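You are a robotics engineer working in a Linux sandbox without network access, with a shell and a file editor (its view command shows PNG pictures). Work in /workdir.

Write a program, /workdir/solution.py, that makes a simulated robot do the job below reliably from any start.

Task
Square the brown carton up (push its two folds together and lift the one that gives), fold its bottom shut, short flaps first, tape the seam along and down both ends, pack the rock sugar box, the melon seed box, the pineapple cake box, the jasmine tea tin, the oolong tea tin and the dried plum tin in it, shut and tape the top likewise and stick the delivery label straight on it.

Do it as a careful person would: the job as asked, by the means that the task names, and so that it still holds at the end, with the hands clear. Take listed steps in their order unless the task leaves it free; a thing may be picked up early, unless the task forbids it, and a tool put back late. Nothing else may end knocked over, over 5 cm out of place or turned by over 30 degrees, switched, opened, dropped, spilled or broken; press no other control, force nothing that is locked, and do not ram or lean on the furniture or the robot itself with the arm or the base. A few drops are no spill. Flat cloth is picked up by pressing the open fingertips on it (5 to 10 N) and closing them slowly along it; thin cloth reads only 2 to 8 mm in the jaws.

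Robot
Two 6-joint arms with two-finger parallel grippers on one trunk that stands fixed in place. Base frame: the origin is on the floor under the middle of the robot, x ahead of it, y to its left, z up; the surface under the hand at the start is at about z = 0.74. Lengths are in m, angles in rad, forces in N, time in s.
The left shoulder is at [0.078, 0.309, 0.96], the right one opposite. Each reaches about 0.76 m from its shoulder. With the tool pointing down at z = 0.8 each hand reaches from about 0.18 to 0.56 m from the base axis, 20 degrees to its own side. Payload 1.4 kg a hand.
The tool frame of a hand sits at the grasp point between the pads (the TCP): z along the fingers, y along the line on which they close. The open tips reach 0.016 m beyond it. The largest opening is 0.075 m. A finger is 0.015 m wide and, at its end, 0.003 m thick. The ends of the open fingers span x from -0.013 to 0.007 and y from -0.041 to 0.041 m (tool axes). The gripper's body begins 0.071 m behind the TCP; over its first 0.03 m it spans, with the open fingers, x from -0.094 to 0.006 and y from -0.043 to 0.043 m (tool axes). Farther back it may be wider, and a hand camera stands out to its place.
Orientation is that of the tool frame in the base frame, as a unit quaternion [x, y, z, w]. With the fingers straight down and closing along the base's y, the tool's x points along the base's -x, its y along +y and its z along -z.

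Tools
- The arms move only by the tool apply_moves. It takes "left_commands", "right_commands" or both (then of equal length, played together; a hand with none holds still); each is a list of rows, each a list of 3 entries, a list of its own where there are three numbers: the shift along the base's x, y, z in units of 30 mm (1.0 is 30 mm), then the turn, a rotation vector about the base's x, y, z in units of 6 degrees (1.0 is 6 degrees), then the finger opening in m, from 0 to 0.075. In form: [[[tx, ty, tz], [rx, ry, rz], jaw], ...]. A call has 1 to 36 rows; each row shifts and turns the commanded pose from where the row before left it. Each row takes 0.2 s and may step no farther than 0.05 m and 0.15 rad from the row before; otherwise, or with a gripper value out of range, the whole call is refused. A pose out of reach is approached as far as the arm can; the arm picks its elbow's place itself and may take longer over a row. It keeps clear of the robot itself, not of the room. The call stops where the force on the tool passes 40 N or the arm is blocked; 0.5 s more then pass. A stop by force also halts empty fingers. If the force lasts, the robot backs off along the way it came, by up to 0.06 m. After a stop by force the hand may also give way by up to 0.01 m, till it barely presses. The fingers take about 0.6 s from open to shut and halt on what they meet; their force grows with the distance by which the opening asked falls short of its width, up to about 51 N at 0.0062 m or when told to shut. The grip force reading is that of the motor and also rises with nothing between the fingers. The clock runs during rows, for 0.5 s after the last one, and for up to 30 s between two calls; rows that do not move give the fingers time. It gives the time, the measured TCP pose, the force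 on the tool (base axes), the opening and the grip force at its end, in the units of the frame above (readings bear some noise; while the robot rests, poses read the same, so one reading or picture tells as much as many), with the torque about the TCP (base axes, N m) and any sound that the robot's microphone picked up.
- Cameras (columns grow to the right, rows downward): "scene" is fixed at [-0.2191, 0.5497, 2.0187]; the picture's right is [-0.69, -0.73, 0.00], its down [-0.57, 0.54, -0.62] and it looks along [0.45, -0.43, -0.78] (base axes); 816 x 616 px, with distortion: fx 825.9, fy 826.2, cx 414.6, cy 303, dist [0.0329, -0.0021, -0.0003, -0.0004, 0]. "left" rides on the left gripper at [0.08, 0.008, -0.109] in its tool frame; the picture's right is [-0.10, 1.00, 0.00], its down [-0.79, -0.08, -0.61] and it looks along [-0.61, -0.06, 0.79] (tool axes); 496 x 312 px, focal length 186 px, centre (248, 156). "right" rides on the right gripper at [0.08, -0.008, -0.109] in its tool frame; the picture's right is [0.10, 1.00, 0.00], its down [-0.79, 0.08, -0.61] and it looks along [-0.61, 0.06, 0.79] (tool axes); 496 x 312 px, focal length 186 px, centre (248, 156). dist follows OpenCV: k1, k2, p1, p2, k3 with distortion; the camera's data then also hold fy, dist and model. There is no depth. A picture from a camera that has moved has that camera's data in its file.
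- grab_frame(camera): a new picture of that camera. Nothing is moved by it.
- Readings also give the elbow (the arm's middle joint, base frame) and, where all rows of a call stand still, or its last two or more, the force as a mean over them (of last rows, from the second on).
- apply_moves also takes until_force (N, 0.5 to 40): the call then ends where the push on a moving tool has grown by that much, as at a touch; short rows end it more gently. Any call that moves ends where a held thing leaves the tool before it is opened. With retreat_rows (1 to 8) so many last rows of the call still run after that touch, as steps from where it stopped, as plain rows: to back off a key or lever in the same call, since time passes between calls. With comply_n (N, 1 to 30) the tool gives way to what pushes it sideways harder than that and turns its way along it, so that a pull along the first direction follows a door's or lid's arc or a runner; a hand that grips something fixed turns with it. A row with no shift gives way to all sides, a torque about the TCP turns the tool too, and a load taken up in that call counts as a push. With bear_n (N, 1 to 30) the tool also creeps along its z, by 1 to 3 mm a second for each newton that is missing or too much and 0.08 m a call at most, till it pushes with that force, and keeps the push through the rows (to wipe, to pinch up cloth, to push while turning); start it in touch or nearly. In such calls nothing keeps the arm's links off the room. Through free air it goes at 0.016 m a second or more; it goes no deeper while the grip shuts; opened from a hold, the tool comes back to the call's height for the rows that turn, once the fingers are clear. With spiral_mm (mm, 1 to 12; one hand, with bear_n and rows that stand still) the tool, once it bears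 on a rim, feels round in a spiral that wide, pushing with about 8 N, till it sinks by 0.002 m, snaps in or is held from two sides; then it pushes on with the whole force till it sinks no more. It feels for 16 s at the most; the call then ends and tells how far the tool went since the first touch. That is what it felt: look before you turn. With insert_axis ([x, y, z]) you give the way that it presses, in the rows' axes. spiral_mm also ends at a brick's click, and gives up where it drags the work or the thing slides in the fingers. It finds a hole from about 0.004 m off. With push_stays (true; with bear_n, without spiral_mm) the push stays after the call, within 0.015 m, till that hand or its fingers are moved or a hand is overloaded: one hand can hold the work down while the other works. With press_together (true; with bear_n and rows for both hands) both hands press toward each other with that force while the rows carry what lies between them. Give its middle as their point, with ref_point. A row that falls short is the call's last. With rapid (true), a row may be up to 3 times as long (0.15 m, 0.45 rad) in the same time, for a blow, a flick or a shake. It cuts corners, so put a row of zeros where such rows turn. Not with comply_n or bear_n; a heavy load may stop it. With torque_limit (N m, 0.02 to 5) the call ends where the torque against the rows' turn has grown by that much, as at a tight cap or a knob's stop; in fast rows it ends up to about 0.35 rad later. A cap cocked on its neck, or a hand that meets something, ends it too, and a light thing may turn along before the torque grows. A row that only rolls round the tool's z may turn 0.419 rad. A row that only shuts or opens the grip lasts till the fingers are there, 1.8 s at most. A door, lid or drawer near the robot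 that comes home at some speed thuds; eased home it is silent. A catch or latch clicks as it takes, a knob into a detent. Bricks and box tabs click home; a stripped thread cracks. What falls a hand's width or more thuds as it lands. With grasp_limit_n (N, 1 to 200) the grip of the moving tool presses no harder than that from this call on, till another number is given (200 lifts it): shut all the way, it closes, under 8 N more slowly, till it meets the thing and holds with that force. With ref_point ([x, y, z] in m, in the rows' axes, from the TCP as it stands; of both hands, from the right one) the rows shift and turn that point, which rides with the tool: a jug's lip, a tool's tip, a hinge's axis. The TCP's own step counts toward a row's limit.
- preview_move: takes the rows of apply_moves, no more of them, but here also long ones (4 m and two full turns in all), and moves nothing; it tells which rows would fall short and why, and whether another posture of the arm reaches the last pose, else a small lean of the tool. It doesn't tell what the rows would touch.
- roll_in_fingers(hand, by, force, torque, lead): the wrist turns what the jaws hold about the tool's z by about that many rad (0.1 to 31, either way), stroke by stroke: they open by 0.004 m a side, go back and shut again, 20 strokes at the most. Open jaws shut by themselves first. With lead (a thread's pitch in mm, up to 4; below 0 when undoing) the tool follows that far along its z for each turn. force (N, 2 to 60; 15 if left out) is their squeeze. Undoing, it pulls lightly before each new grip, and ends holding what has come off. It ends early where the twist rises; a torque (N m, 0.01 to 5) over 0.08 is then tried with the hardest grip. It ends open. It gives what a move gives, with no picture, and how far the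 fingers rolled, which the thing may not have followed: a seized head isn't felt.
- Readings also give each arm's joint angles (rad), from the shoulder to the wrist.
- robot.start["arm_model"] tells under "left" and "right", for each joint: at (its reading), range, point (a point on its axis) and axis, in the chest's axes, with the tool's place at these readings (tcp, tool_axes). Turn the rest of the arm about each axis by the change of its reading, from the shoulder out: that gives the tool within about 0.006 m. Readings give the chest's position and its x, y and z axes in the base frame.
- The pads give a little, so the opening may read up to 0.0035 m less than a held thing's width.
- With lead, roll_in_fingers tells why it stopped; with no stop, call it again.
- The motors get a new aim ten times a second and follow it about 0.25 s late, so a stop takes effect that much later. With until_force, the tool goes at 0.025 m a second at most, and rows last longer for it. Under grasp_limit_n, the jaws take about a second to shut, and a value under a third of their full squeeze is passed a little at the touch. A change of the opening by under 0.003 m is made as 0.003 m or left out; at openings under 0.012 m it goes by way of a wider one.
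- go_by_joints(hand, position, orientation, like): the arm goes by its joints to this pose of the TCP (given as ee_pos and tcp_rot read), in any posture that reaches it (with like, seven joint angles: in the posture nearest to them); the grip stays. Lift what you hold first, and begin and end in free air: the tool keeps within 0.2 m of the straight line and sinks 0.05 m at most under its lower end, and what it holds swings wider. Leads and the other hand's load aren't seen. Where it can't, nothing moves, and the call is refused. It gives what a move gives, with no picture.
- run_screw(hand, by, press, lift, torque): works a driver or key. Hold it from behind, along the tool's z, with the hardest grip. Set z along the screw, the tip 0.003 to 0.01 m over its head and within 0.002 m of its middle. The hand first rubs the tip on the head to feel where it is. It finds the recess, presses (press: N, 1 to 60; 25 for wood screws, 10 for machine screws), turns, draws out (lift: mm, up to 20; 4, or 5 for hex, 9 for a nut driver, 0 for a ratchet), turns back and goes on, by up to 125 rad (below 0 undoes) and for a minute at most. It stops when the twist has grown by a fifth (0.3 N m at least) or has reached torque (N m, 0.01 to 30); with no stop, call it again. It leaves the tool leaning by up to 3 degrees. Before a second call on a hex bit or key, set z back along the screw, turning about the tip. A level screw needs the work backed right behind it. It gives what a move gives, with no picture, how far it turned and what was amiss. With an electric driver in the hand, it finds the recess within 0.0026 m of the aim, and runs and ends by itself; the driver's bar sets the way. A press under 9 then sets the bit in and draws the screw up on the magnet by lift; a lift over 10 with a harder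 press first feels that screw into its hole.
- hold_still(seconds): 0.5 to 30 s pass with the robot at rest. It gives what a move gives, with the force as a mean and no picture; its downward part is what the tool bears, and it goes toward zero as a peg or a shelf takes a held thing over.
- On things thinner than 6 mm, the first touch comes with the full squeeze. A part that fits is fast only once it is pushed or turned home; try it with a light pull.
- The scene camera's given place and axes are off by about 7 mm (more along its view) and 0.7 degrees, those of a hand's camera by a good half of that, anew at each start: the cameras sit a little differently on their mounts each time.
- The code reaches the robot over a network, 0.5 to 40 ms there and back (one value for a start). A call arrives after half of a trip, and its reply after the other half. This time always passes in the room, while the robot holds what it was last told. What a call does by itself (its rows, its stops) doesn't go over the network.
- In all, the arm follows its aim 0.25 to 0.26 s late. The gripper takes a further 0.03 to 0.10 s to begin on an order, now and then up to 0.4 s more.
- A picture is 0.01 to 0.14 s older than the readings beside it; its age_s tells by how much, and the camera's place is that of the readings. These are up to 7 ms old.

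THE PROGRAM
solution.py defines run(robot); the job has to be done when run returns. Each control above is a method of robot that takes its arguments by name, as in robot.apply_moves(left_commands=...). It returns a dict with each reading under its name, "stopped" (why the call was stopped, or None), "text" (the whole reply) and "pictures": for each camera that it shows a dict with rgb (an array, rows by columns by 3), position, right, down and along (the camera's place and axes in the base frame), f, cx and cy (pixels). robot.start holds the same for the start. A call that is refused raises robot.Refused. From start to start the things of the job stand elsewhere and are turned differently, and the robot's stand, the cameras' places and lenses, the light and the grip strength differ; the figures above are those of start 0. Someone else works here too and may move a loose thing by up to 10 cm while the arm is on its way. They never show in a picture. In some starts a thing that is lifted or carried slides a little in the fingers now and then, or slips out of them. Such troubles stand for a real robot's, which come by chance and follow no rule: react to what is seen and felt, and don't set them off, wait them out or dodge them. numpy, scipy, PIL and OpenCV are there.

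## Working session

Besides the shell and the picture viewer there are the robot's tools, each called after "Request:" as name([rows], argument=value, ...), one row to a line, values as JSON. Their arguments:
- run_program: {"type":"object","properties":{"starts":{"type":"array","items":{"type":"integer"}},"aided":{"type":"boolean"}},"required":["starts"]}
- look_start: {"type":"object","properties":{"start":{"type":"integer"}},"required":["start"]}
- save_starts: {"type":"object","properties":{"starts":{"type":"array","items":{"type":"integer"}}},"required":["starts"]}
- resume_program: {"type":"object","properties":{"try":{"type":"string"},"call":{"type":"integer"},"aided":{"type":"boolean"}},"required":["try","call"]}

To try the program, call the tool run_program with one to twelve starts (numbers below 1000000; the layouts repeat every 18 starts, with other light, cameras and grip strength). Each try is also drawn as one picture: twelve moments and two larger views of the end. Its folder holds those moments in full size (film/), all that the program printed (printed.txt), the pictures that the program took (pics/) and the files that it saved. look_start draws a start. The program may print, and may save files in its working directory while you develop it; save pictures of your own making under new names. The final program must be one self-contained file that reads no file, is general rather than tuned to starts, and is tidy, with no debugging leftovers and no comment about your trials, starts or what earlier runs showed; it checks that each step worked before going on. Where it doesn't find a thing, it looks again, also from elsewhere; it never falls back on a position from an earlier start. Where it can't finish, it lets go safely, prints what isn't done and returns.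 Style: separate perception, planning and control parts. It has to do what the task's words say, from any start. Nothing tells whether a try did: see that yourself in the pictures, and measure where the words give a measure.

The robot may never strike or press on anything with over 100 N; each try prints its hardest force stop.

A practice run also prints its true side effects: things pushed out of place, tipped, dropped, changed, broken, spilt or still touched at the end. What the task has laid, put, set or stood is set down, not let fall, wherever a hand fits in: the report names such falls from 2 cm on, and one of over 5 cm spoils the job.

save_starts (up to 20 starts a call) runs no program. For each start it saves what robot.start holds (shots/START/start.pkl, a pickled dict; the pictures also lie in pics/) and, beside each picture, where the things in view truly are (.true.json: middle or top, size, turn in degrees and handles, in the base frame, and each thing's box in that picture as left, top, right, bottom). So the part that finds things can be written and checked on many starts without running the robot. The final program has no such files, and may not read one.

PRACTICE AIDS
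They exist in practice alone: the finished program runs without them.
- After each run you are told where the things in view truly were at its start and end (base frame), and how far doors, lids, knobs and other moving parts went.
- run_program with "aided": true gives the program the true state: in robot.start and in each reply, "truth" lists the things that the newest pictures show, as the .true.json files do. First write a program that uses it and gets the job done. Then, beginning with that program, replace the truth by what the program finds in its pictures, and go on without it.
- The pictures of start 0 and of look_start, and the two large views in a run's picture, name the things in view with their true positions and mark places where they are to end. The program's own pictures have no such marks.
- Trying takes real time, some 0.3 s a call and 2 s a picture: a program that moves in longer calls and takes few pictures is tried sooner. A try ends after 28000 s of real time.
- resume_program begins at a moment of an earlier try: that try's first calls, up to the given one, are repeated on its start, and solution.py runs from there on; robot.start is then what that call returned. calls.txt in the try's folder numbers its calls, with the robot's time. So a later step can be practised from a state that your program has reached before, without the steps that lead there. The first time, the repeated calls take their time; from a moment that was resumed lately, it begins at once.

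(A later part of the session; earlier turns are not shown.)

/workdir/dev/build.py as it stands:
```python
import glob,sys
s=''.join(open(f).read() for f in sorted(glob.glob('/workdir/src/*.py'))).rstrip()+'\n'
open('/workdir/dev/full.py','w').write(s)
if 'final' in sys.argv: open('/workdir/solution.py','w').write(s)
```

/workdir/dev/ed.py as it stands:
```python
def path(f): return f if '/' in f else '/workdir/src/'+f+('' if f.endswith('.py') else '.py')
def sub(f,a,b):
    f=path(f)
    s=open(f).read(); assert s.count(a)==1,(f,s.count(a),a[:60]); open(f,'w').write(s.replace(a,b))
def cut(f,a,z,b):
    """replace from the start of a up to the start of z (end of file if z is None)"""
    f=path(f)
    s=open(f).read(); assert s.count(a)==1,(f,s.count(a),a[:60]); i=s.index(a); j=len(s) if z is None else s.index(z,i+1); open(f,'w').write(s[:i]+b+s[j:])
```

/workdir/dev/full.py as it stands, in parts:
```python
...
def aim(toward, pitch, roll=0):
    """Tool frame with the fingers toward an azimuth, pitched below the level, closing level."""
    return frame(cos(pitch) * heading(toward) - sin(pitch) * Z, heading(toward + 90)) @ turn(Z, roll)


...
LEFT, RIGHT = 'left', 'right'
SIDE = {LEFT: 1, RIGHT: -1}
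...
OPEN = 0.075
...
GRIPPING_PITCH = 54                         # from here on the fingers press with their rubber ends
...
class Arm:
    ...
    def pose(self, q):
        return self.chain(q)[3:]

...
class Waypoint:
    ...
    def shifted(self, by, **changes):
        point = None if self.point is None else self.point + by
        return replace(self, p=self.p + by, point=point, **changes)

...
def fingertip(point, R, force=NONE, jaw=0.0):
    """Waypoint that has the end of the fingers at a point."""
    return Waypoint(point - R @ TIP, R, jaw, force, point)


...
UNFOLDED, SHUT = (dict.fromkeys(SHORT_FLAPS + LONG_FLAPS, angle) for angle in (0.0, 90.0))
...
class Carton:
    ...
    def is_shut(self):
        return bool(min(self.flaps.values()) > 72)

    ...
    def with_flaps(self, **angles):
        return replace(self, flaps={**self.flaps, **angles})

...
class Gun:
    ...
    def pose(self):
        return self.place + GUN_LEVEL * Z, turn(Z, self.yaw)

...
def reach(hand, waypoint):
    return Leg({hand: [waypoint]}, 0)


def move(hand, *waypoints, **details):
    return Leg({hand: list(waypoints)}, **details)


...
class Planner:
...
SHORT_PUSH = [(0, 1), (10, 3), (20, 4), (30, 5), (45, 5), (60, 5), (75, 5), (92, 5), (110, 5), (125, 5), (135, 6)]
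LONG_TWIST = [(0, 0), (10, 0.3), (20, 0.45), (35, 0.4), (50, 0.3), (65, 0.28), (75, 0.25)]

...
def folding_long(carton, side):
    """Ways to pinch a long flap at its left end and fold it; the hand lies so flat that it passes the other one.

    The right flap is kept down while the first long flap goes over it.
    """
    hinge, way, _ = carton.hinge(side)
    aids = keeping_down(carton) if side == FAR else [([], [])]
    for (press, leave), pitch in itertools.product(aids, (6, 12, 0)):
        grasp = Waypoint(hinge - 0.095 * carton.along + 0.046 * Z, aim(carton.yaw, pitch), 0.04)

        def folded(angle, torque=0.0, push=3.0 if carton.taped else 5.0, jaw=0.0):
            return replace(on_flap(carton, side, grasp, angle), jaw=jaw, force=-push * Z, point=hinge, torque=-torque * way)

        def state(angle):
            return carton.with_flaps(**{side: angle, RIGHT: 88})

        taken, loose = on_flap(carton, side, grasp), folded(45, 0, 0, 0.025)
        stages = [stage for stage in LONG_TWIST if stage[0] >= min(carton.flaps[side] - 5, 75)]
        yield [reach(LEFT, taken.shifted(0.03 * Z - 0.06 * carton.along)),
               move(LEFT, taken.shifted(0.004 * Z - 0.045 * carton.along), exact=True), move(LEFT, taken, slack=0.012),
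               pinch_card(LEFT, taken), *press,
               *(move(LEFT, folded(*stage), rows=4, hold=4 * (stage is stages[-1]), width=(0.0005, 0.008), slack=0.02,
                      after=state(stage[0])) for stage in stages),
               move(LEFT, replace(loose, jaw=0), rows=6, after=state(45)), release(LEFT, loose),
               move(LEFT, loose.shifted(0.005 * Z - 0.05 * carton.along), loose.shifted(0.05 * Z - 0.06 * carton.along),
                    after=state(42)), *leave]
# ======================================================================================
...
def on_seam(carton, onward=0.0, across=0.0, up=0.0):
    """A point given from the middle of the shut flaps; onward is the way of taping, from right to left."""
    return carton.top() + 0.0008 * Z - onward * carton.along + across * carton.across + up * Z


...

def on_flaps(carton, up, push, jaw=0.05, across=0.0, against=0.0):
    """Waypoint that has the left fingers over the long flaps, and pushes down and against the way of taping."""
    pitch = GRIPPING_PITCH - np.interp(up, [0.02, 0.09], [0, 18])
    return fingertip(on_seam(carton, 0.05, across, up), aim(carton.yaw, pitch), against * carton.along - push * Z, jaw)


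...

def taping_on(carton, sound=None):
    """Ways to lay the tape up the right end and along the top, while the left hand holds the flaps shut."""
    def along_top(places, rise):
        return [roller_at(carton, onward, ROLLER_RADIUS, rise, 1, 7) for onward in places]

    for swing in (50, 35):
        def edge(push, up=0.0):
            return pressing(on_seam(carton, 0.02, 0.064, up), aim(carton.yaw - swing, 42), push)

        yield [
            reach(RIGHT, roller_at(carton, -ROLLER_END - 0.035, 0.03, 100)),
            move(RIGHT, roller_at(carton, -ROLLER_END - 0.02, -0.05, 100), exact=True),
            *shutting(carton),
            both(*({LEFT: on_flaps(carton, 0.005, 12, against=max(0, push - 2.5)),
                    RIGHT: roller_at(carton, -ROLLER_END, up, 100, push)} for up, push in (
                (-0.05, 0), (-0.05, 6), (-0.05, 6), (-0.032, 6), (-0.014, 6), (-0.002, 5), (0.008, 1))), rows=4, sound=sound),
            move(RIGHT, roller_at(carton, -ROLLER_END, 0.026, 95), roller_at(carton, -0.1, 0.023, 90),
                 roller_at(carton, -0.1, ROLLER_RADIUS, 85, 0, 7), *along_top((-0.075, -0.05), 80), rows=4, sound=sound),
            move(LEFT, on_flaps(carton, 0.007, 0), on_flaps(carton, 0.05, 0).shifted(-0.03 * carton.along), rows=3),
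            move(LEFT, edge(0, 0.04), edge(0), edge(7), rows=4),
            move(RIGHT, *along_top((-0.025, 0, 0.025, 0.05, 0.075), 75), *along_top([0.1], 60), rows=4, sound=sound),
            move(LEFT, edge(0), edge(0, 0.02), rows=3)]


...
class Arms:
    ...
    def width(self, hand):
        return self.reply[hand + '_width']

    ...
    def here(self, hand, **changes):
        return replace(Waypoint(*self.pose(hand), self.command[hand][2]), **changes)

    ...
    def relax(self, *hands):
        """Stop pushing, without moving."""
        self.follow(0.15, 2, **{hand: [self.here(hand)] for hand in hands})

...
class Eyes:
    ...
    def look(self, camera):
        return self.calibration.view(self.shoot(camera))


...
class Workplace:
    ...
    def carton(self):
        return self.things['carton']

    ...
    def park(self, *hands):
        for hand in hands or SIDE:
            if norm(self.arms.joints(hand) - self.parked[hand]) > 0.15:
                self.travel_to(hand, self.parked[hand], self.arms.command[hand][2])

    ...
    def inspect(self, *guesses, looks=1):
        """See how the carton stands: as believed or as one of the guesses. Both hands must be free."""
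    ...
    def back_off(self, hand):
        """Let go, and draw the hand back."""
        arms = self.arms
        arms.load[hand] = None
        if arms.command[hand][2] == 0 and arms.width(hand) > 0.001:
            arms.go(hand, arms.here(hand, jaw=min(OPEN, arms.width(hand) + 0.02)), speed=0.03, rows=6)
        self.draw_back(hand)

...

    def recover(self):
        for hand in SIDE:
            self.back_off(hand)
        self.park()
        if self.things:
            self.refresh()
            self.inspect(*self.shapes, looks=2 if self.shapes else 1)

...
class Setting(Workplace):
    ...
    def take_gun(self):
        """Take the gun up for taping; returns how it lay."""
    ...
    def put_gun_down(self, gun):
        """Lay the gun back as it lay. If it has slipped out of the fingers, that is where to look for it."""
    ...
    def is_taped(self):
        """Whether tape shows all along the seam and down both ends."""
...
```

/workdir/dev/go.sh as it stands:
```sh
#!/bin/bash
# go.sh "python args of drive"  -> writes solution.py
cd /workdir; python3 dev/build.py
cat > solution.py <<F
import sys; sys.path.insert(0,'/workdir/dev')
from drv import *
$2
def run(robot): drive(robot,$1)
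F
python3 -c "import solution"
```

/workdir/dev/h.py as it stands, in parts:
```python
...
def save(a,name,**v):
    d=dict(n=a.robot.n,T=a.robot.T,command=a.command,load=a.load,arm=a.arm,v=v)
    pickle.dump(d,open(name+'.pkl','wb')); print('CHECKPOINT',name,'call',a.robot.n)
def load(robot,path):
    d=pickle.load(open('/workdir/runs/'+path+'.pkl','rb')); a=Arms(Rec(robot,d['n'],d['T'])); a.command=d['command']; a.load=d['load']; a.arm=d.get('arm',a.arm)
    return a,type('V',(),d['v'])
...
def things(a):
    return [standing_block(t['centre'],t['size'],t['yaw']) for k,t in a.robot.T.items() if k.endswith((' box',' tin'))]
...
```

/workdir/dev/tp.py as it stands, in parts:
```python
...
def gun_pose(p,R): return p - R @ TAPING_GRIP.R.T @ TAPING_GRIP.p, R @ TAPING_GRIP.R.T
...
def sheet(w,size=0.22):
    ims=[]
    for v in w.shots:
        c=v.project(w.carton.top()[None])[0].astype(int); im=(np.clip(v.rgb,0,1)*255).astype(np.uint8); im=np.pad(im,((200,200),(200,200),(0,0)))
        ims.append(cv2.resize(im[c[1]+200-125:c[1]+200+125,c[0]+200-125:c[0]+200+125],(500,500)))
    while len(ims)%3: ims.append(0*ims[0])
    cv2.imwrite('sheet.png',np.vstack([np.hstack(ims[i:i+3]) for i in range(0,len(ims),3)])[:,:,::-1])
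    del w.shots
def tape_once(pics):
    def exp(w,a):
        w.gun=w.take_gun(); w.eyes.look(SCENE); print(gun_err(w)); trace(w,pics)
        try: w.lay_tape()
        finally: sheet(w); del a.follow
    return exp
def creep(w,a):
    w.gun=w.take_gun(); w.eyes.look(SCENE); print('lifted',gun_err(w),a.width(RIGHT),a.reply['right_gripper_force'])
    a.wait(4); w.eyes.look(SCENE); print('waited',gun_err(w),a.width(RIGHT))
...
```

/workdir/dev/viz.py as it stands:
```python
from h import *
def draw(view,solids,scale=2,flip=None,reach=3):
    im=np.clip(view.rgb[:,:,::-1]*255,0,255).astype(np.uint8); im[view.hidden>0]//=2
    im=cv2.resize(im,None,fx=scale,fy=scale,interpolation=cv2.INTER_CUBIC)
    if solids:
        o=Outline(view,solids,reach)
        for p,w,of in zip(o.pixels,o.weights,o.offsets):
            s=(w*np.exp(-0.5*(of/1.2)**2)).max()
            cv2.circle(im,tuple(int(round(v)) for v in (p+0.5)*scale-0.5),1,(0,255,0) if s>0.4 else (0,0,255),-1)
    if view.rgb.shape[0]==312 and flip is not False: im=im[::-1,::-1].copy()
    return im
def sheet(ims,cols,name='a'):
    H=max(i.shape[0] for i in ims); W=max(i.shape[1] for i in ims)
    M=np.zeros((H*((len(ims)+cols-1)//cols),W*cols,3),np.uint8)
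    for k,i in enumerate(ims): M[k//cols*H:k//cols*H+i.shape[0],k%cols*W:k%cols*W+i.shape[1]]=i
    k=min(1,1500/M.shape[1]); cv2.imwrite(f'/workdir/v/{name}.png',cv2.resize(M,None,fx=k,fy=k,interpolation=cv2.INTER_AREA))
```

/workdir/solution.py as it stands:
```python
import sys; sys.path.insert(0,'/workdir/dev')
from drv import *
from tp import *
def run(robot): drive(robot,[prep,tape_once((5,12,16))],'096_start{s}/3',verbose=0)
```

Request:
resume_program(try="096_start42", call=132, aided=true)

```text
start 42: the program ran to its end; ended at 542 s after 119 calls; force stops 0; side effects: tea carton back is still touched; tea carton left bottom is still touched; tp gun is still touched; picture: runs/100_start42/film.png
truly, at the start (base frame, m): brown carton middle [0.45, -0.204, 0.742], turned -71.0 degrees; rock sugar box middle [0.365, 0.137, 0.758], turned -10.0 degrees; brown carton inside top [0.408, -0.219, 0.818], turned -71.0 degrees; melon seed box middle [0.485, 0.147, 0.759], turned 136.0 degrees; pineapple cake box middle [0.649, 0.107, 0.755], turned -103.0 degrees; jasmine tea tin middle [0.415, 0.01, 0.76], turned 158.0 degrees; oolong tea tin middle [0.76, 0.069, 0.76], turned -36.0 degrees; dried plum tin middle [0.538, -0.003, 0.757], turned 33.0 degrees; delivery label middle [0.656, -0.058, 0.815], turned -97.0 degrees; brown carton left bottom flap middle [0.358, -0.198, 0.748], turned to 0.0 degrees (shut 90.0, open 0.0); brown carton front bottom flap middle [0.366, -0.233, 0.742], turned to 0.0 degrees (shut 90.0, open 0.0); brown carton left wall middle [0.439, -0.171, 0.748], turned to 2.0 degrees (shut 90.0, open 0.0); brown carton back bottom flap middle [0.414, -0.375, 0.751], turned to 0.0 degrees (shut 90.0,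 open 0.0); brown carton back wall middle [0.498, -0.346, 0.751], turned to 178.0 degrees (shut 90.0, open 0.0); brown carton left top flap middle [0.519, -0.144, 0.748], turned to 0.0 degrees (shut 90.0, open 0.0); brown carton front top flap middle [0.534, -0.176, 0.742], turned to 0.0 degrees (shut 90.0, open 0.0)
truly, at the end (base frame, m): brown carton middle [0.36, -0.243, 0.866], turned -39.0 degrees; rock sugar box middle [0.365, 0.137, 0.758], turned -10.0 degrees; melon seed box middle [0.485, 0.147, 0.759], turned 136.0 degrees; pineapple cake box middle [0.649, 0.107, 0.755], turned -103.0 degrees; jasmine tea tin middle [0.415, 0.01, 0.76], turned 158.0 degrees; oolong tea tin middle [0.76, 0.069, 0.76], turned -36.0 degrees; dried plum tin middle [0.538, -0.003, 0.757], turned 33.0 degrees; delivery label middle [0.656, -0.058, 0.815], turned -97.0 degrees; brown carton left bottom flap middle [0.351, -0.137, 0.912], turned to 91.7 degrees (shut 90.0, open 0.0); brown carton back bottom flap middle [0.442, -0.144, 0.946], turned to 40.9 degrees (shut 90.0, open 0.0); red tape gun middle [0.589, -0.319, 1.002], turned 115.0 degrees; brown carton left wall middle [0.322, -0.113, 0.866], turned to 89.3 degrees (shut 90.0, open 0.0); brown carton back wall middle [0.458, -0.124, 0.866], turned to 90.7 degrees (shut 90.0, open 0.0); brown carton front bottom flap middle [0.375, -0.224, 0.947], turned to 38.9 degrees (shut 90.0, open 0.0); brown carton right bottom flap middle [0.466, -0.23, 0.915], turned to 86.7 degrees (shut 90.0, open 0.0); brown carton left top flap middle [0.322, -0.113, 0.781], turned to 0.0 degrees (shut 90.0, open 0.0)
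truly, parts that move: brown carton left bottom flap turns from 90 (shut) to 0 (open) degrees: 0 at the start, 0 to 94.9 on the way, 91.7 at the end; brown carton front bottom flap turns from 90 (shut) to 0 (open) degrees: 0 at the start, -0.9 to 73.8 on the way, 38.9 at the end; brown carton left wall turns from 90 (shut) to 0 (open) degrees: 2 at the start, 2 to 92.2 on the way, 89.3 at the end; brown carton back bottom flap turns from 90 (shut) to 0 (open) degrees: 0 at the start, -2.6 to 73.6 on the way, 40.9 at the end; brown carton back wall turns from 90 (shut) to 0 (open) degrees: 178 at the start, 87.8 to 178 on the way, 90.7 at the end; brown carton left top flap turns from 90 (shut) to 0 (open) degrees: 0 at the start, 0 to 0 on the way, 0 at the end; brown carton front top flap turns from 90 (shut) to 0 (open) degrees: 0 at the start, -0.4 to 1.5 on the way, 0.1 at the end; brown carton right bottom flap turns from 90 (shut) to 0 (open) degrees: 86 at the start, 86 to 94.6 on the way, 86.7 at the end
prep  call 188 cpu 3 [ 382 -216  866] y-46 t90 sh89 B 90 87 41 40 T 0 -0 0 2
('gun e', [3, 2, 2], 1)
0 R[-144 0 -49]80 e[-2 -3 -1]0 F[ 2 0 -1] 
1 L[50 40 86] e[ 1 -2 -1] F[-2 1 0] 
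2 L[50 40 57] e[2 0 0] F[-1 0 0] 
3 L[50 30 36] e[ 4 5 -4] F[ 2 0 -2] 
4 L[50 22 21] e[ 13 5 -15] F[-1 -1 0] 
5 L[50 20 6] e[ 16 7 -11] F[-2 -2 -7] 
    [ 362 -255  866] y-35 t90 sh89 B 90 87 41 41 T 0 -0 0 2 ('gun e', [1, -2, -3], 93)
6 L[50 20 21] e[ 3 3 -7] F[-3 0 1] 
7 L[50 28 51] e[ 2 -2 -6] F[-1 1 1] 
8 L[50 28 86] e[ 3 -1 -5] F[1 0 1] 
9 L[ 50 -40 86] e[ 2 1 -1] F[0 0 0] 
10 L[ 50 -40 57] e[ 2 -1 0] F[-1 0 0] 
11 L[ 50 -30 36] e[ 11 -3 -14] F[-1 1 -1] 
12 L[ 50 -22 21] e[ 18 -4 -19] F[ 0 0 -2] 
    [ 363 -236  867] y-40 t90 sh89 B 90 87 41 43 T 0 -0 0 2 ('gun e', [1, -2, -3], 93)
13 L[ 50 -20 6] e[ 17 -6 -15] F[-3 2 -4] 
14 L[ 50 -20 21] e[ 4 -3 -9] F[-2 0 1] 
15 L[ 50 -28 51] e[ 3 1 -5] F[ 2 0 -1] 
16 L[ 50 -28 86] e[ 1 2 -5] F[ 2 1 -1] 
    [ 367 -230  866] y-41 t90 sh89 B 90 87 39 41 T 0 -0 0 2 ('gun e', [1, -2, -3], 93)
17 L[50 0 86] e[ 2 -1 -5] F[1 0 0] 
18 L[50 0 61] e[ 2 0 -1] F[-1 1 0] 
19 L[50 0 36] e[ 10 1 -13] F[-1 -1 0] 
20 L[50 0 21] e[ 13 5 -13] F[ 0 0 -3] 
21 L[50 0 13] e[ 14 10 -14] F[ 1 -1 -6] 
22 L[50 0 6] e[ 16 12 -13] F[ 1 -1 -11] 
   at leg 8 of 15 [ 360 -243  866] y-39 t90 sh89 B 92 87 39 41 T 0 -0 0 2 [ -3.  19. -12.] 0.0502
TROUBLE in exp the left hand is not where it should be | perform:2474 < manoeuvre:2488 < lay_tape:2736 call 251 recovered at []
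```

```bash
cd /workdir
cat > /tmp/e.py <<'E'
import sys; sys.path.insert(0,'/workdir/dev')
from ed import *
cut('f3_tape','def on_flaps(','def taping_on','''def on_flaps(carton, up, push, jaw=0.05, against=0.0):
    """Waypoint that has a left finger over each long flap, and pushes down and against the way of taping."""
    pitch = GRIPPING_PITCH - np.interp(up, [0.02, 0.09], [0, 18])
    return fingertip(on_seam(carton, 0.05, 0, up), aim(carton.yaw, pitch), against * carton.along - push * Z, jaw)


def shutting(carton):
    """The legs that press both long flaps shut; the fingers stay wide apart while the gap between the flaps is."""
    closing = [(0.005, 0), (0.005, 6)] if carton.is_shut() else [(0.04, 1, OPEN), (0.025, 6, OPEN), (0.015, 9, 0.06)]
    return [reach(LEFT, on_flaps(carton, 0.09, 0, OPEN)), move(LEFT, on_flaps(carton, 0.068, 0, OPEN), rows=3, exact=True),
            move(LEFT, *(on_flaps(carton, *stage) for stage in closing), on_flaps(carton, 0.005, 12), rows=4, slack=0.018,
                 after=carton.with_flaps(**SHUT))]


''')
sub('f2_flaps','(65, 0.28), (75, 0.25)]','(65, 0.28), (80, 0.27)]')
sub('f2_flaps','hold=4 * (stage','hold=12 * (stage')
sub('f2_flaps','carton.flaps[side] - 5, 75)]','carton.flaps[side] - 5, 80)]')
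sub('f2_flaps','folded(45, 0, 0, 0.025)','folded(50, 0, 0, 0.025)')
sub('f2_flaps','rows=6, after=state(45))','rows=6, after=state(50))')
sub('f2_flaps','after=state(42))','after=state(46))')
E
python3 /tmp/e.py; python3 dev/build.py; dev/go.sh "[prep,tape_once((3,12,16))],'096_start{s}/3',verbose=0" "from tp import *"
```

```text
(no output)
```

Request:
resume_program(try="096_start42", call=132, aided=true)

```text
start 42: the program ran to its end; ended at 510 s after 81 calls; force stops 0; side effects: none; picture: runs/101_start42/film.png
truly, at the start (base frame, m): brown carton middle [0.45, -0.204, 0.742], turned -71.0 degrees; rock sugar box middle [0.365, 0.137, 0.758], turned -10.0 degrees; brown carton inside top [0.408, -0.219, 0.818], turned -71.0 degrees; melon seed box middle [0.485, 0.147, 0.759], turned 136.0 degrees; pineapple cake box middle [0.649, 0.107, 0.755], turned -103.0 degrees; jasmine tea tin middle [0.415, 0.01, 0.76], turned 158.0 degrees; oolong tea tin middle [0.76, 0.069, 0.76], turned -36.0 degrees; dried plum tin middle [0.538, -0.003, 0.757], turned 33.0 degrees; delivery label middle [0.656, -0.058, 0.815], turned -97.0 degrees; brown carton left bottom flap middle [0.358, -0.198, 0.748], turned to 0.0 degrees (shut 90.0, open 0.0); brown carton front bottom flap middle [0.366, -0.233, 0.742], turned to 0.0 degrees (shut 90.0, open 0.0); brown carton left wall middle [0.439, -0.171, 0.748], turned to 2.0 degrees (shut 90.0, open 0.0); brown carton back bottom flap middle [0.414, -0.375, 0.751], turned to 0.0 degrees (shut 90.0, open 0.0); brown carton back wall middle [0.498, -0.346, 0.751], turned to 178.0 degrees (shut 90.0, open 0.0); brown carton left top flap middle [0.519, -0.144, 0.748], turned to 0.0 degrees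 (shut 90.0, open 0.0); brown carton front top flap middle [0.534, -0.176, 0.742], turned to 0.0 degrees (shut 90.0, open 0.0)
truly, at the end (base frame, m): brown carton middle [0.34, -0.178, 0.866], turned -46.0 degrees; rock sugar box middle [0.365, 0.137, 0.758], turned -10.0 degrees; brown carton inside top [0.396, -0.125, 0.911], turned -46.0 degrees; melon seed box middle [0.485, 0.147, 0.759], turned 136.0 degrees; pineapple cake box middle [0.649, 0.107, 0.755], turned -103.0 degrees; jasmine tea tin middle [0.415, 0.01, 0.76], turned 158.0 degrees; oolong tea tin middle [0.76, 0.069, 0.76], turned -36.0 degrees; dried plum tin middle [0.538, -0.003, 0.757], turned 33.0 degrees; delivery label middle [0.656, -0.058, 0.815], turned -97.0 degrees; brown carton right bottom flap middle [0.448, -0.178, 0.915], turned to 87.2 degrees (shut 90.0, open 0.0); brown carton back bottom flap middle [0.434, -0.092, 0.944], turned to 45.2 degrees (shut 90.0, open 0.0); brown carton front bottom flap middle [0.36, -0.159, 0.944], turned to 45.8 degrees (shut 90.0, open 0.0); red tape gun middle [0.643, -0.414, 0.784], turned 150.0 degrees; brown carton back wall middle [0.453, -0.073, 0.866], turned to 90.8 degrees (shut 90.0, open 0.0); brown carton left bottom flap middle [0.346, -0.072, 0.913], turned to 89.6 degrees (shut 90.0, open 0.0)
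truly, parts that move: brown carton left bottom flap turns from 90 (shut) to 0 (open) degrees: 0 at the start, 0 to 90.4 on the way, 89.6 at the end; brown carton front bottom flap turns from 90 (shut) to 0 (open) degrees: 0 at the start, -0.9 to 79.2 on the way, 45.8 at the end; brown carton left wall turns from 90 (shut) to 0 (open) degrees: 2 at the start, 2 to 92.2 on the way, 89.3 at the end; brown carton back bottom flap turns from 90 (shut) to 0 (open) degrees: 0 at the start, -2.4 to 78.9 on the way, 45.2 at the end; brown carton back wall turns from 90 (shut) to 0 (open) degrees: 178 at the start, 87.8 to 178 on the way, 90.8 at the end; brown carton left top flap turns from 90 (shut) to 0 (open) degrees: 0 at the start, 0 to 0 on the way, 0 at the end; brown carton front top flap turns from 90 (shut) to 0 (open) degrees: 0 at the start, -0.3 to 1.4 on the way, -0.1 at the end; brown carton right bottom flap turns from 90 (shut) to 0 (open) degrees: 86 at the start, 86 to 95 on the way, 87.2 at the end
prep  call 188 cpu 4 [ 382 -217  866] y-45 t90 sh89 B 90 87 46 45 T 0 -0 -0 2
('gun e', [6, 1, -3], 1)
   at leg 0 of 11 [ 340 -178  866] y-46 t90 sh89 B 90 87 46 45 T 0 0 -0 2 [-0. -2. 30.] 0.0
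    return _nx.concatenate(arrs, 0, dtype=dtype, casting=casting)
           ~~~~~~~~~~~~~~~^^^^^^^^^^^^^^^^^^^^^^^^^^^^^^^^^^^^^^^
ValueError: need at least one array to concatenate
 call 213 recovered at []
```

View /workdir/runs/096_start43/film.png

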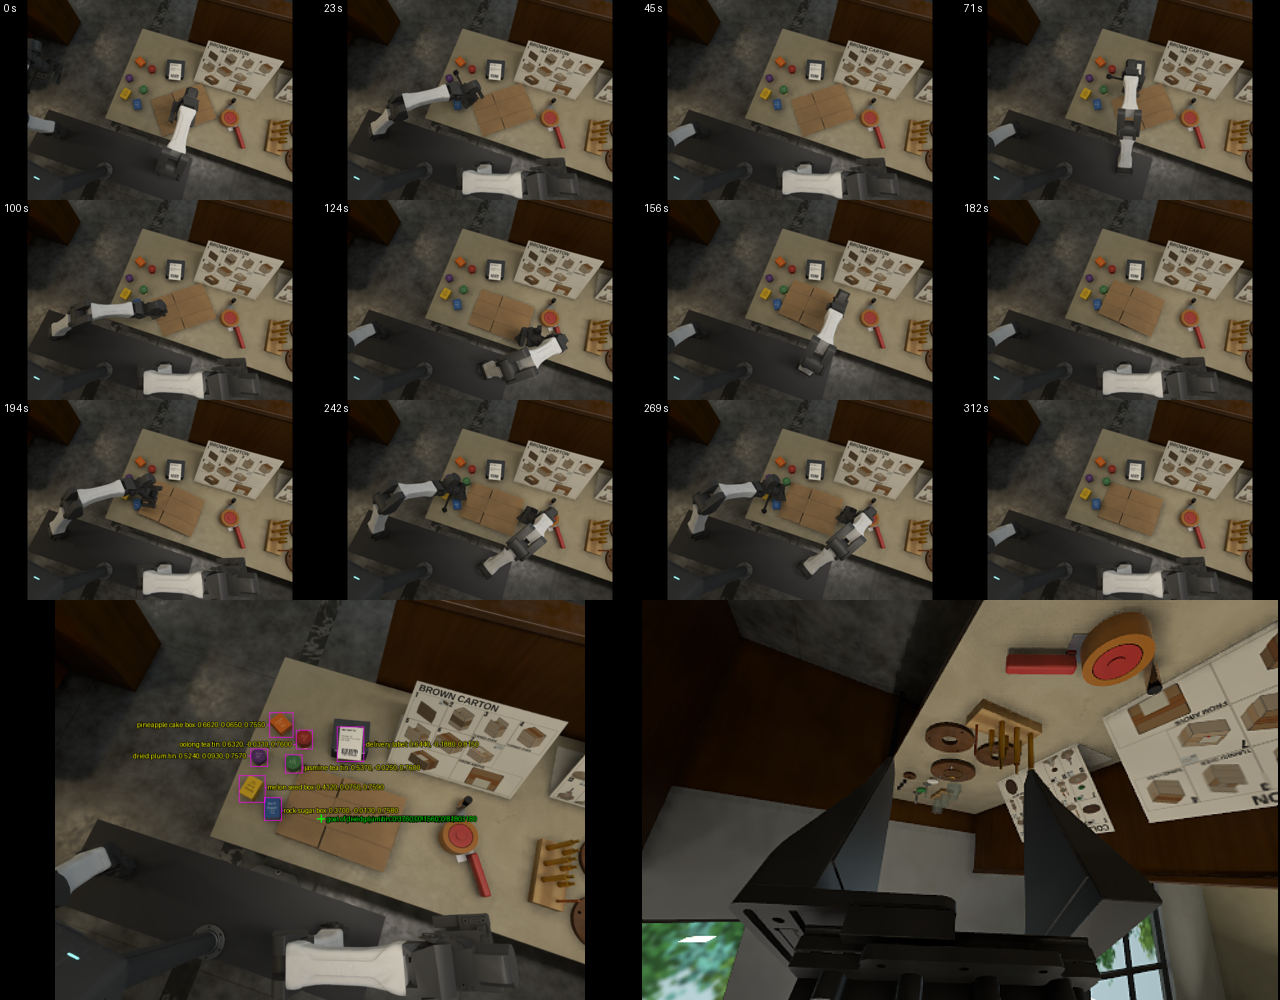

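```bash
cd /workdir; cat > /tmp/t.py <<'E'
import sys,glob; sys.path.insert(0,'/workdir/dev')
from h import *
from PIL import Image
ims=[]
for r in ('101_start42','096_start42','096_start38','095_start29'):
    d=pickle.load(open(f'/workdir/runs/{r}/trouble.pkl','rb')); print(r,{k:v for k,v in d['T']['red tape gun'].items() if k not in('box','handles')})
    f=sorted(glob.glob(f'/workdir/runs/{r}/film/*')); print(len(f),f[-3:])
E
python3 /tmp/t.py; python3 -c "
import json;print([t for t in json.load(open('/workdir/shots/0/pics/000_scene.true.json')) if 'gun' in t['name']])" 2>&1 | cut -c1-900; sed -n 140,266p src/c_things.py | grep -n -A42 "^GUN_"
```

```text
101_start42 {'name': 'red tape gun', 'centre': [0.646, -0.411, 0.788], 'size': [0.307, 0.125, 0.058], 'yaw': 150.0, 'tilt': 163, 'foot_top_z': [0.722, 0.853]}
12 ['/workdir/runs/101_start42/film/09_489s.png', '/workdir/runs/101_start42/film/10_502s.png', '/workdir/runs/101_start42/film/11_510s.png']
096_start42 {'name': 'red tape gun', 'centre': [0.631, -0.584, 0.769], 'size': [0.307, 0.125, 0.058], 'yaw': 64.0, 'tilt': 0, 'foot_top_z': [0.74, 0.798]}
12 ['/workdir/runs/096_start42/film/09_654s.png', '/workdir/runs/096_start42/film/10_670s.png', '/workdir/runs/096_start42/film/11_722s.png']
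096_start38 {'name': 'red tape gun', 'centre': [0.663, -0.497, 0.769], 'size': [0.307, 0.125, 0.058], 'yaw': 92.0, 'tilt': 0, 'foot_top_z': [0.74, 0.798]}
12 ['/workdir/runs/096_start38/film/09_617s.png', '/workdir/runs/096_start38/film/10_632s.png', '/workdir/runs/096_start38/film/11_648s.png']
095_start29 {'name': 'red tape gun', 'centre': [0.426, -0.636, 0.769], 'size': [0.307, 0.125, 0.058], 'yaw': 3.0, 'tilt': 0, 'foot_top_z': [0.74, 0.798]}
12 ['/workdir/runs/095_start29/film/09_384s.png', '/workdir/runs/095_start29/film/10_461s.png', '/workdir/runs/095_start29/film/11_501s.png']
Traceback (most recent call last):
  File "<string>", line 2, in <module>
    import json;print([t for t in json.load(open('/workdir/shots/0/pics/000_scene.true.json')) if 'gun' in t['name']])
                                                                                                           ~^^^^^^^^
TypeError: string indices must be integers, not 'str'
106:GUN_LEVEL = 0.029                           # half its thickness
107:GUN_ROLL, GUN_ROLLER = vec(0.0375, 0.0085, 0), vec(0.1425, -0.0515, 0)
108:GUN_HANDLE = vec(-0.087, -0.0185, 0)
109-
110-
111-@dataclass
112-class Gun:
113-    """The tape gun, lying on its side, with its head toward yaw."""
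114-    place: np.ndarray
115-    yaw: float
116-
117-    def pose(self):
118-        return self.place + GUN_LEVEL * Z, turn(Z, self.yaw)
119-
120-    def solids(self):
121-        p, R = self.pose()
122-        parts = [(cylinder(0.108, 0.05), GUN_ROLL, 'brown'), (cylinder(0.076, 0.002), GUN_ROLL + 0.025 * Z, 'red'),
123-                 (cuboid(0.128, 0.022, 0.031), GUN_HANDLE, 'red'), (cylinder(0.022, 0.052), GUN_ROLLER, 'dark'),
124-                 (cuboid(0.06, 0.04, 0.058), vec(0.11, -0.03, 0), None)]
125-        return [Solid(shape, p + R @ middle, R, colour) for shape, middle, colour in parts]
126-
127-
```

```bash
cd /workdir; python3 - <<'E'
from PIL import Image
ims=[Image.open(f).convert('RGB') for f in ('runs/101_start42/film/11_510s.png','runs/096_start42/film/11_722s.png','runs/096_start38/film/11_648s.png','runs/095_start29/film/11_501s.png')]
print([i.size for i in ims])
W=Image.new('RGB',(1400,1056))
for k,i in enumerate(ims): W.paste(i.resize((700,528)),(700*(k%2),528*(k//2)))
W.save('/tmp/m.png')
E
```

```text
[(640, 400), (640, 400), (640, 400), (640, 400)]
```

View /tmp/m.png

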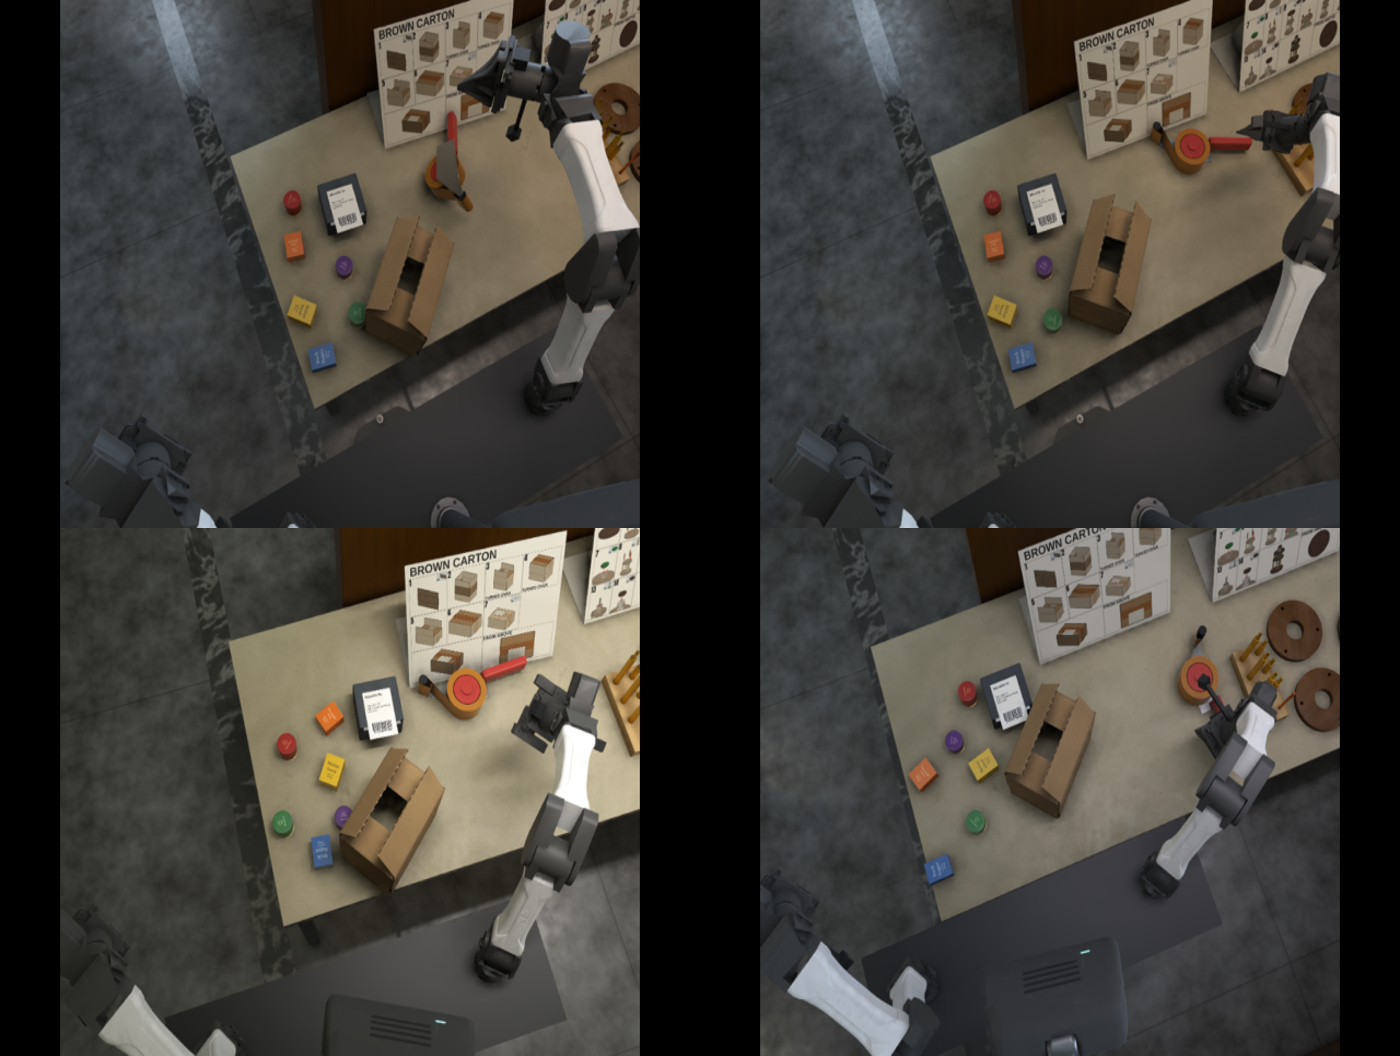

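```bash
cd /workdir
cat >> dev/tp.py <<'E'
def rel(w):
    w.eyes.look(SCENE); t=w.arms.robot.T['red tape gun']; g,G=gun_pose(*w.arms.pose(RIGHT))
    return ' '.join(map(str,np.round((t['centre']-g)@G*1e3).astype(int)))+f" t{t['tilt']-np.degrees(np.arccos(G[2,2])):.0f} w{w.arms.width(RIGHT)*1e3:.1f}"
def lowcarry(w,a):
    for k in range(5):
        n0=a.robot.n
        try:
            gun=w.take_gun(); s=f'{k} F{a.reply["right_gripper_force"]:.0f} lifted '+rel(w); h=a.here(RIGHT).shifted(-0.02*Z)
            for j in range(3):
                try: a.go(RIGHT,h.shifted(vec(-0.06,0.03,0)),h,h.shifted(vec(-0.06,0.03,0.06)),h,h.shifted(vec(-0.06,0.03,0)),h,speed=0.15); s+=' | '+rel(w)
                except Slipped as e: s+=f' | {e}'; break
            print(s); w.put_gun_down(gun)
        except Trouble as e: print(k,'T',e); w.things.setdefault('gun',w.gun_home); w.back_off(RIGHT)
        w.park(RIGHT)
E
dev/go.sh "[lowcarry],'096_start{s}/0',verbose=0" "from tp import *"
```

```text
(no output)
```

Request:
resume_program(try="096_start42", call=33, aided=true)

```text
start 42: the program ran to its end; ended at 334 s after 162 calls; force stops 0; side effects: none; picture: runs/102_start42/film.png
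truly, at the start (base frame, m): brown carton middle [0.45, -0.204, 0.742], turned -71.0 degrees; rock sugar box middle [0.365, 0.137, 0.758], turned -10.0 degrees; brown carton inside top [0.408, -0.219, 0.818], turned -71.0 degrees; melon seed box middle [0.485, 0.147, 0.759], turned 136.0 degrees; pineapple cake box middle [0.649, 0.107, 0.755], turned -103.0 degrees; jasmine tea tin middle [0.415, 0.01, 0.76], turned 158.0 degrees; oolong tea tin middle [0.76, 0.069, 0.76], turned -36.0 degrees; dried plum tin middle [0.538, -0.003, 0.757], turned 33.0 degrees; delivery label middle [0.656, -0.058, 0.815], turned -97.0 degrees; brown carton left bottom flap middle [0.358, -0.198, 0.748], turned to 0.0 degrees (shut 90.0, open 0.0); brown carton front bottom flap middle [0.366, -0.233, 0.742], turned to 0.0 degrees (shut 90.0, open 0.0); brown carton left wall middle [0.439, -0.171, 0.748], turned to 2.0 degrees (shut 90.0, open 0.0); brown carton back bottom flap middle [0.414, -0.375, 0.751], turned to 0.0 degrees (shut 90.0, open 0.0); brown carton back wall middle [0.498, -0.346, 0.751], turned to 178.0 degrees (shut 90.0, open 0.0); brown carton left top flap middle [0.519, -0.144, 0.748], turned to 0.0 degrees (shut 90.0, open 0.0); brown carton front top flap middle [0.534, -0.176, 0.742], turned to 0.0 degrees (shut 90.0, open 0.0)
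truly, at the end (base frame, m): brown carton middle [0.45, -0.204, 0.742], turned -71.0 degrees; rock sugar box middle [0.365, 0.137, 0.758], turned -10.0 degrees; brown carton inside top [0.408, -0.219, 0.818], turned -71.0 degrees; melon seed box middle [0.485, 0.147, 0.759], turned 136.0 degrees; pineapple cake box middle [0.649, 0.107, 0.755], turned -103.0 degrees; jasmine tea tin middle [0.415, 0.01, 0.76], turned 158.0 degrees; oolong tea tin middle [0.76, 0.069, 0.76], turned -36.0 degrees; dried plum tin middle [0.538, -0.003, 0.757], turned 33.0 degrees; delivery label middle [0.656, -0.058, 0.815], turned -97.0 degrees; brown carton back bottom flap middle [0.414, -0.375, 0.751], turned to 0.0 degrees (shut 90.0, open 0.0); red tape gun middle [0.432, -0.631, 0.769], turned 24.0 degrees; brown carton front bottom flap middle [0.366, -0.233, 0.742], turned to 0.0 degrees (shut 90.0, open 0.0)
truly, parts that move: brown carton left bottom flap turns from 90 (shut) to 0 (open) degrees: 0 at the start, 0 to 0 on the way, 0 at the end; brown carton front bottom flap turns from 90 (shut) to 0 (open) degrees: 0 at the start, 0 to 0 on the way, 0 at the end; brown carton left wall turns from 90 (shut) to 0 (open) degrees: 2 at the start, 2 to 2 on the way, 2 at the end; brown carton back bottom flap turns from 90 (shut) to 0 (open) degrees: 0 at the start, 0 to 0 on the way, 0 at the end; brown carton back wall turns from 90 (shut) to 0 (open) degrees: 178 at the start, 178 to 178 on the way, 178 at the end; brown carton left top flap turns from 90 (shut) to 0 (open) degrees: 0 at the start, 0 to 0 on the way, 0 at the end; brown carton front top flap turns from 90 (shut) to 0 (open) degrees: 0 at the start, 0 to 0 on the way, 0 at the end; brown carton back top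 flap turns from 90 (shut) to 0 (open) degrees: 0 at the start, 0 to 0 on the way, 0 at the end
0 F58 lifted 4 1 -2 t0 w21.7 | 4 0 -1 t-0 w21.7 | 3 0 0 t-1 w21.7 | stopped in row 9 (right hand): the held thing left the tool
1 F58 lifted 3 1 0 t0 w21.7 | 2 0 -1 t-0 w21.7 | 2 0 0 t0 w21.7 | 3 0 0 t1 w21.7
2 F58 lifted 3 0 -3 t0 w21.7 | 2 -1 -5 t2 w21.7 | 2 0 -5 t2 w21.7 | 2 0 -5 t2 w21.7
3 F58 lifted 3 1 -1 t0 w21.7 | 3 0 -1 t0 w21.7 | 2 -1 -2 t0 w21.7 | 2 -1 -1 t0 w21.7
4 F58 lifted 2 1 -1 t0 w21.7 | 1 0 0 t-0 w21.7 | 1 0 0 t-0 w21.7 | 1 0 0 t-0 w21.7
lowcarry  call 195 cpu 5 [ 450 -204  742] y-71 t0 sh2 B 0 -0 0 0 T 0 -1 0 0
DONE recovered at []
```

Request:
resume_program(try="096_start38", call=33, aided=true)

```text
start 38: the program ran to its end; ended at 329 s after 156 calls; force stops 0; side effects: none; picture: runs/103_start38/film.png
truly, at the start (base frame, m): brown carton middle [0.414, -0.255, 0.742], turned -70.0 degrees; rock sugar box middle [0.398, 0.015, 0.758], turned 84.0 degrees; brown carton inside top [0.372, -0.271, 0.818], turned -70.0 degrees; melon seed box middle [0.569, -0.056, 0.759], turned -124.0 degrees; pineapple cake box middle [0.7, -0.083, 0.755], turned -158.0 degrees; jasmine tea tin middle [0.486, 0.099, 0.76], turned -179.0 degrees; oolong tea tin middle [0.661, 0.047, 0.76], turned 134.0 degrees; dried plum tin middle [0.457, -0.059, 0.757], turned 82.0 degrees; delivery label middle [0.649, -0.212, 0.815], turned -95.0 degrees; brown carton front bottom flap middle [0.331, -0.286, 0.742], turned to 0.0 degrees (shut 90.0, open 0.0); brown carton left bottom flap middle [0.322, -0.252, 0.748], turned to 0.0 degrees (shut 90.0, open 0.0); brown carton back bottom flap middle [0.383, -0.427, 0.751], turned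 to 0.0 degrees (shut 90.0, open 0.0); brown carton left wall middle [0.402, -0.223, 0.748], turned to 2.0 degrees (shut 90.0, open 0.0); brown carton back wall middle [0.466, -0.396, 0.751], turned to 178.0 degrees (shut 90.0, open 0.0); brown carton left top flap middle [0.482, -0.193, 0.748], turned to 0.0 degrees (shut 90.0, open 0.0); brown carton front top flap middle [0.497, -0.225, 0.742], turned to 0.0 degrees (shut 90.0, open 0.0)
truly, at the end (base frame, m): brown carton middle [0.414, -0.255, 0.742], turned -70.0 degrees; rock sugar box middle [0.398, 0.015, 0.758], turned 84.0 degrees; brown carton inside top [0.372, -0.271, 0.818], turned -70.0 degrees; melon seed box middle [0.569, -0.056, 0.759], turned -124.0 degrees; pineapple cake box middle [0.7, -0.083, 0.755], turned -158.0 degrees; jasmine tea tin middle [0.486, 0.099, 0.76], turned -179.0 degrees; oolong tea tin middle [0.661, 0.047, 0.76], turned 134.0 degrees; dried plum tin middle [0.457, -0.059, 0.757], turned 82.0 degrees; delivery label middle [0.649, -0.212, 0.815], turned -95.0 degrees
truly, parts that move: brown carton front bottom flap turns from 90 (shut) to 0 (open) degrees: 0 at the start, 0 to 0 on the way, 0 at the end; brown carton left bottom flap turns from 90 (shut) to 0 (open) degrees: 0 at the start, 0 to 0 on the way, 0 at the end; brown carton back bottom flap turns from 90 (shut) to 0 (open) degrees: 0 at the start, 0 to 0 on the way, 0 at the end; brown carton left wall turns from 90 (shut) to 0 (open) degrees: 2 at the start, 2 to 2 on the way, 2 at the end; brown carton back wall turns from 90 (shut) to 0 (open) degrees: 178 at the start, 178 to 178 on the way, 178 at the end; brown carton left top flap turns from 90 (shut) to 0 (open) degrees: 0 at the start, 0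 to 0 on the way, 0 at the end; brown carton front top flap turns from 90 (shut) to 0 (open) degrees: 0 at the start, 0 to 0 on the way, 0 at the end; brown carton back top flap turns from 90 (shut) to 0 (open) degrees: 0 at the start, 0 to 0 on the way, 0 at the end
0 F53 lifted 2 -2 -3 t1 w21.9 | 2 -2 -4 t2 w21.7 | 1 -2 -5 t2 w21.7 | 1 -2 -4 t2 w21.7
1 F53 lifted 2 -2 -3 t0 w21.7 | 2 -2 -1 t0 w21.7 | 2 -2 -1 t0 w21.7 | 1 -2 0 t0 w21.7
2 F53 lifted 2 -2 -5 t0 w21.9 | 2 -2 -3 t0 w21.9 | 0 -2 -3 t0 w21.9 | 0 -2 -3 t-1 w21.9
3 F53 lifted 3 -2 0 t-0 w21.7 | 1 -2 -1 t-1 w21.7 | 1 -2 -1 t-0 w21.7 | 1 -2 -1 t-0 w21.7
4 F52 lifted 2 -2 -2 t-0 w21.7 | 2 -2 -4 t2 w21.7 | 3 -2 -4 t2 w21.7 | 2 -2 -5 t2 w21.7
lowcarry  call 189 cpu 5 [ 414 -255  742] y-70 t0 sh2 B 0 -0 0 0 T 0 -1 0 0
DONE recovered at []
```

```bash
cd /workdir
python3 - <<'E'
import sys; sys.path.insert(0,'/workdir/dev')
from ed import *
sub('/workdir/dev/tp.py',"    while len(ims)%3:","    if not ims: return\n    while len(ims)%3:")
sub('/workdir/dev/tp.py',"        finally: sheet(w); del a.follow\n    return exp\ndef creep","        finally: sheet(w); del a.follow\n        w.put_gun_down(w.gun); print(w.inspect().is_shut(),w.is_taped())\n    return exp\ndef creep")
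sub('h_work','''    def recover(self):
''','''    def recover(self):
        self.arms.relax(*SIDE)
''')
E
python3 dev/build.py; dev/go.sh "[tape_once((5,))],'101_start42/prep',verbose=0" "from tp import *"
```

```text
(no output)
```

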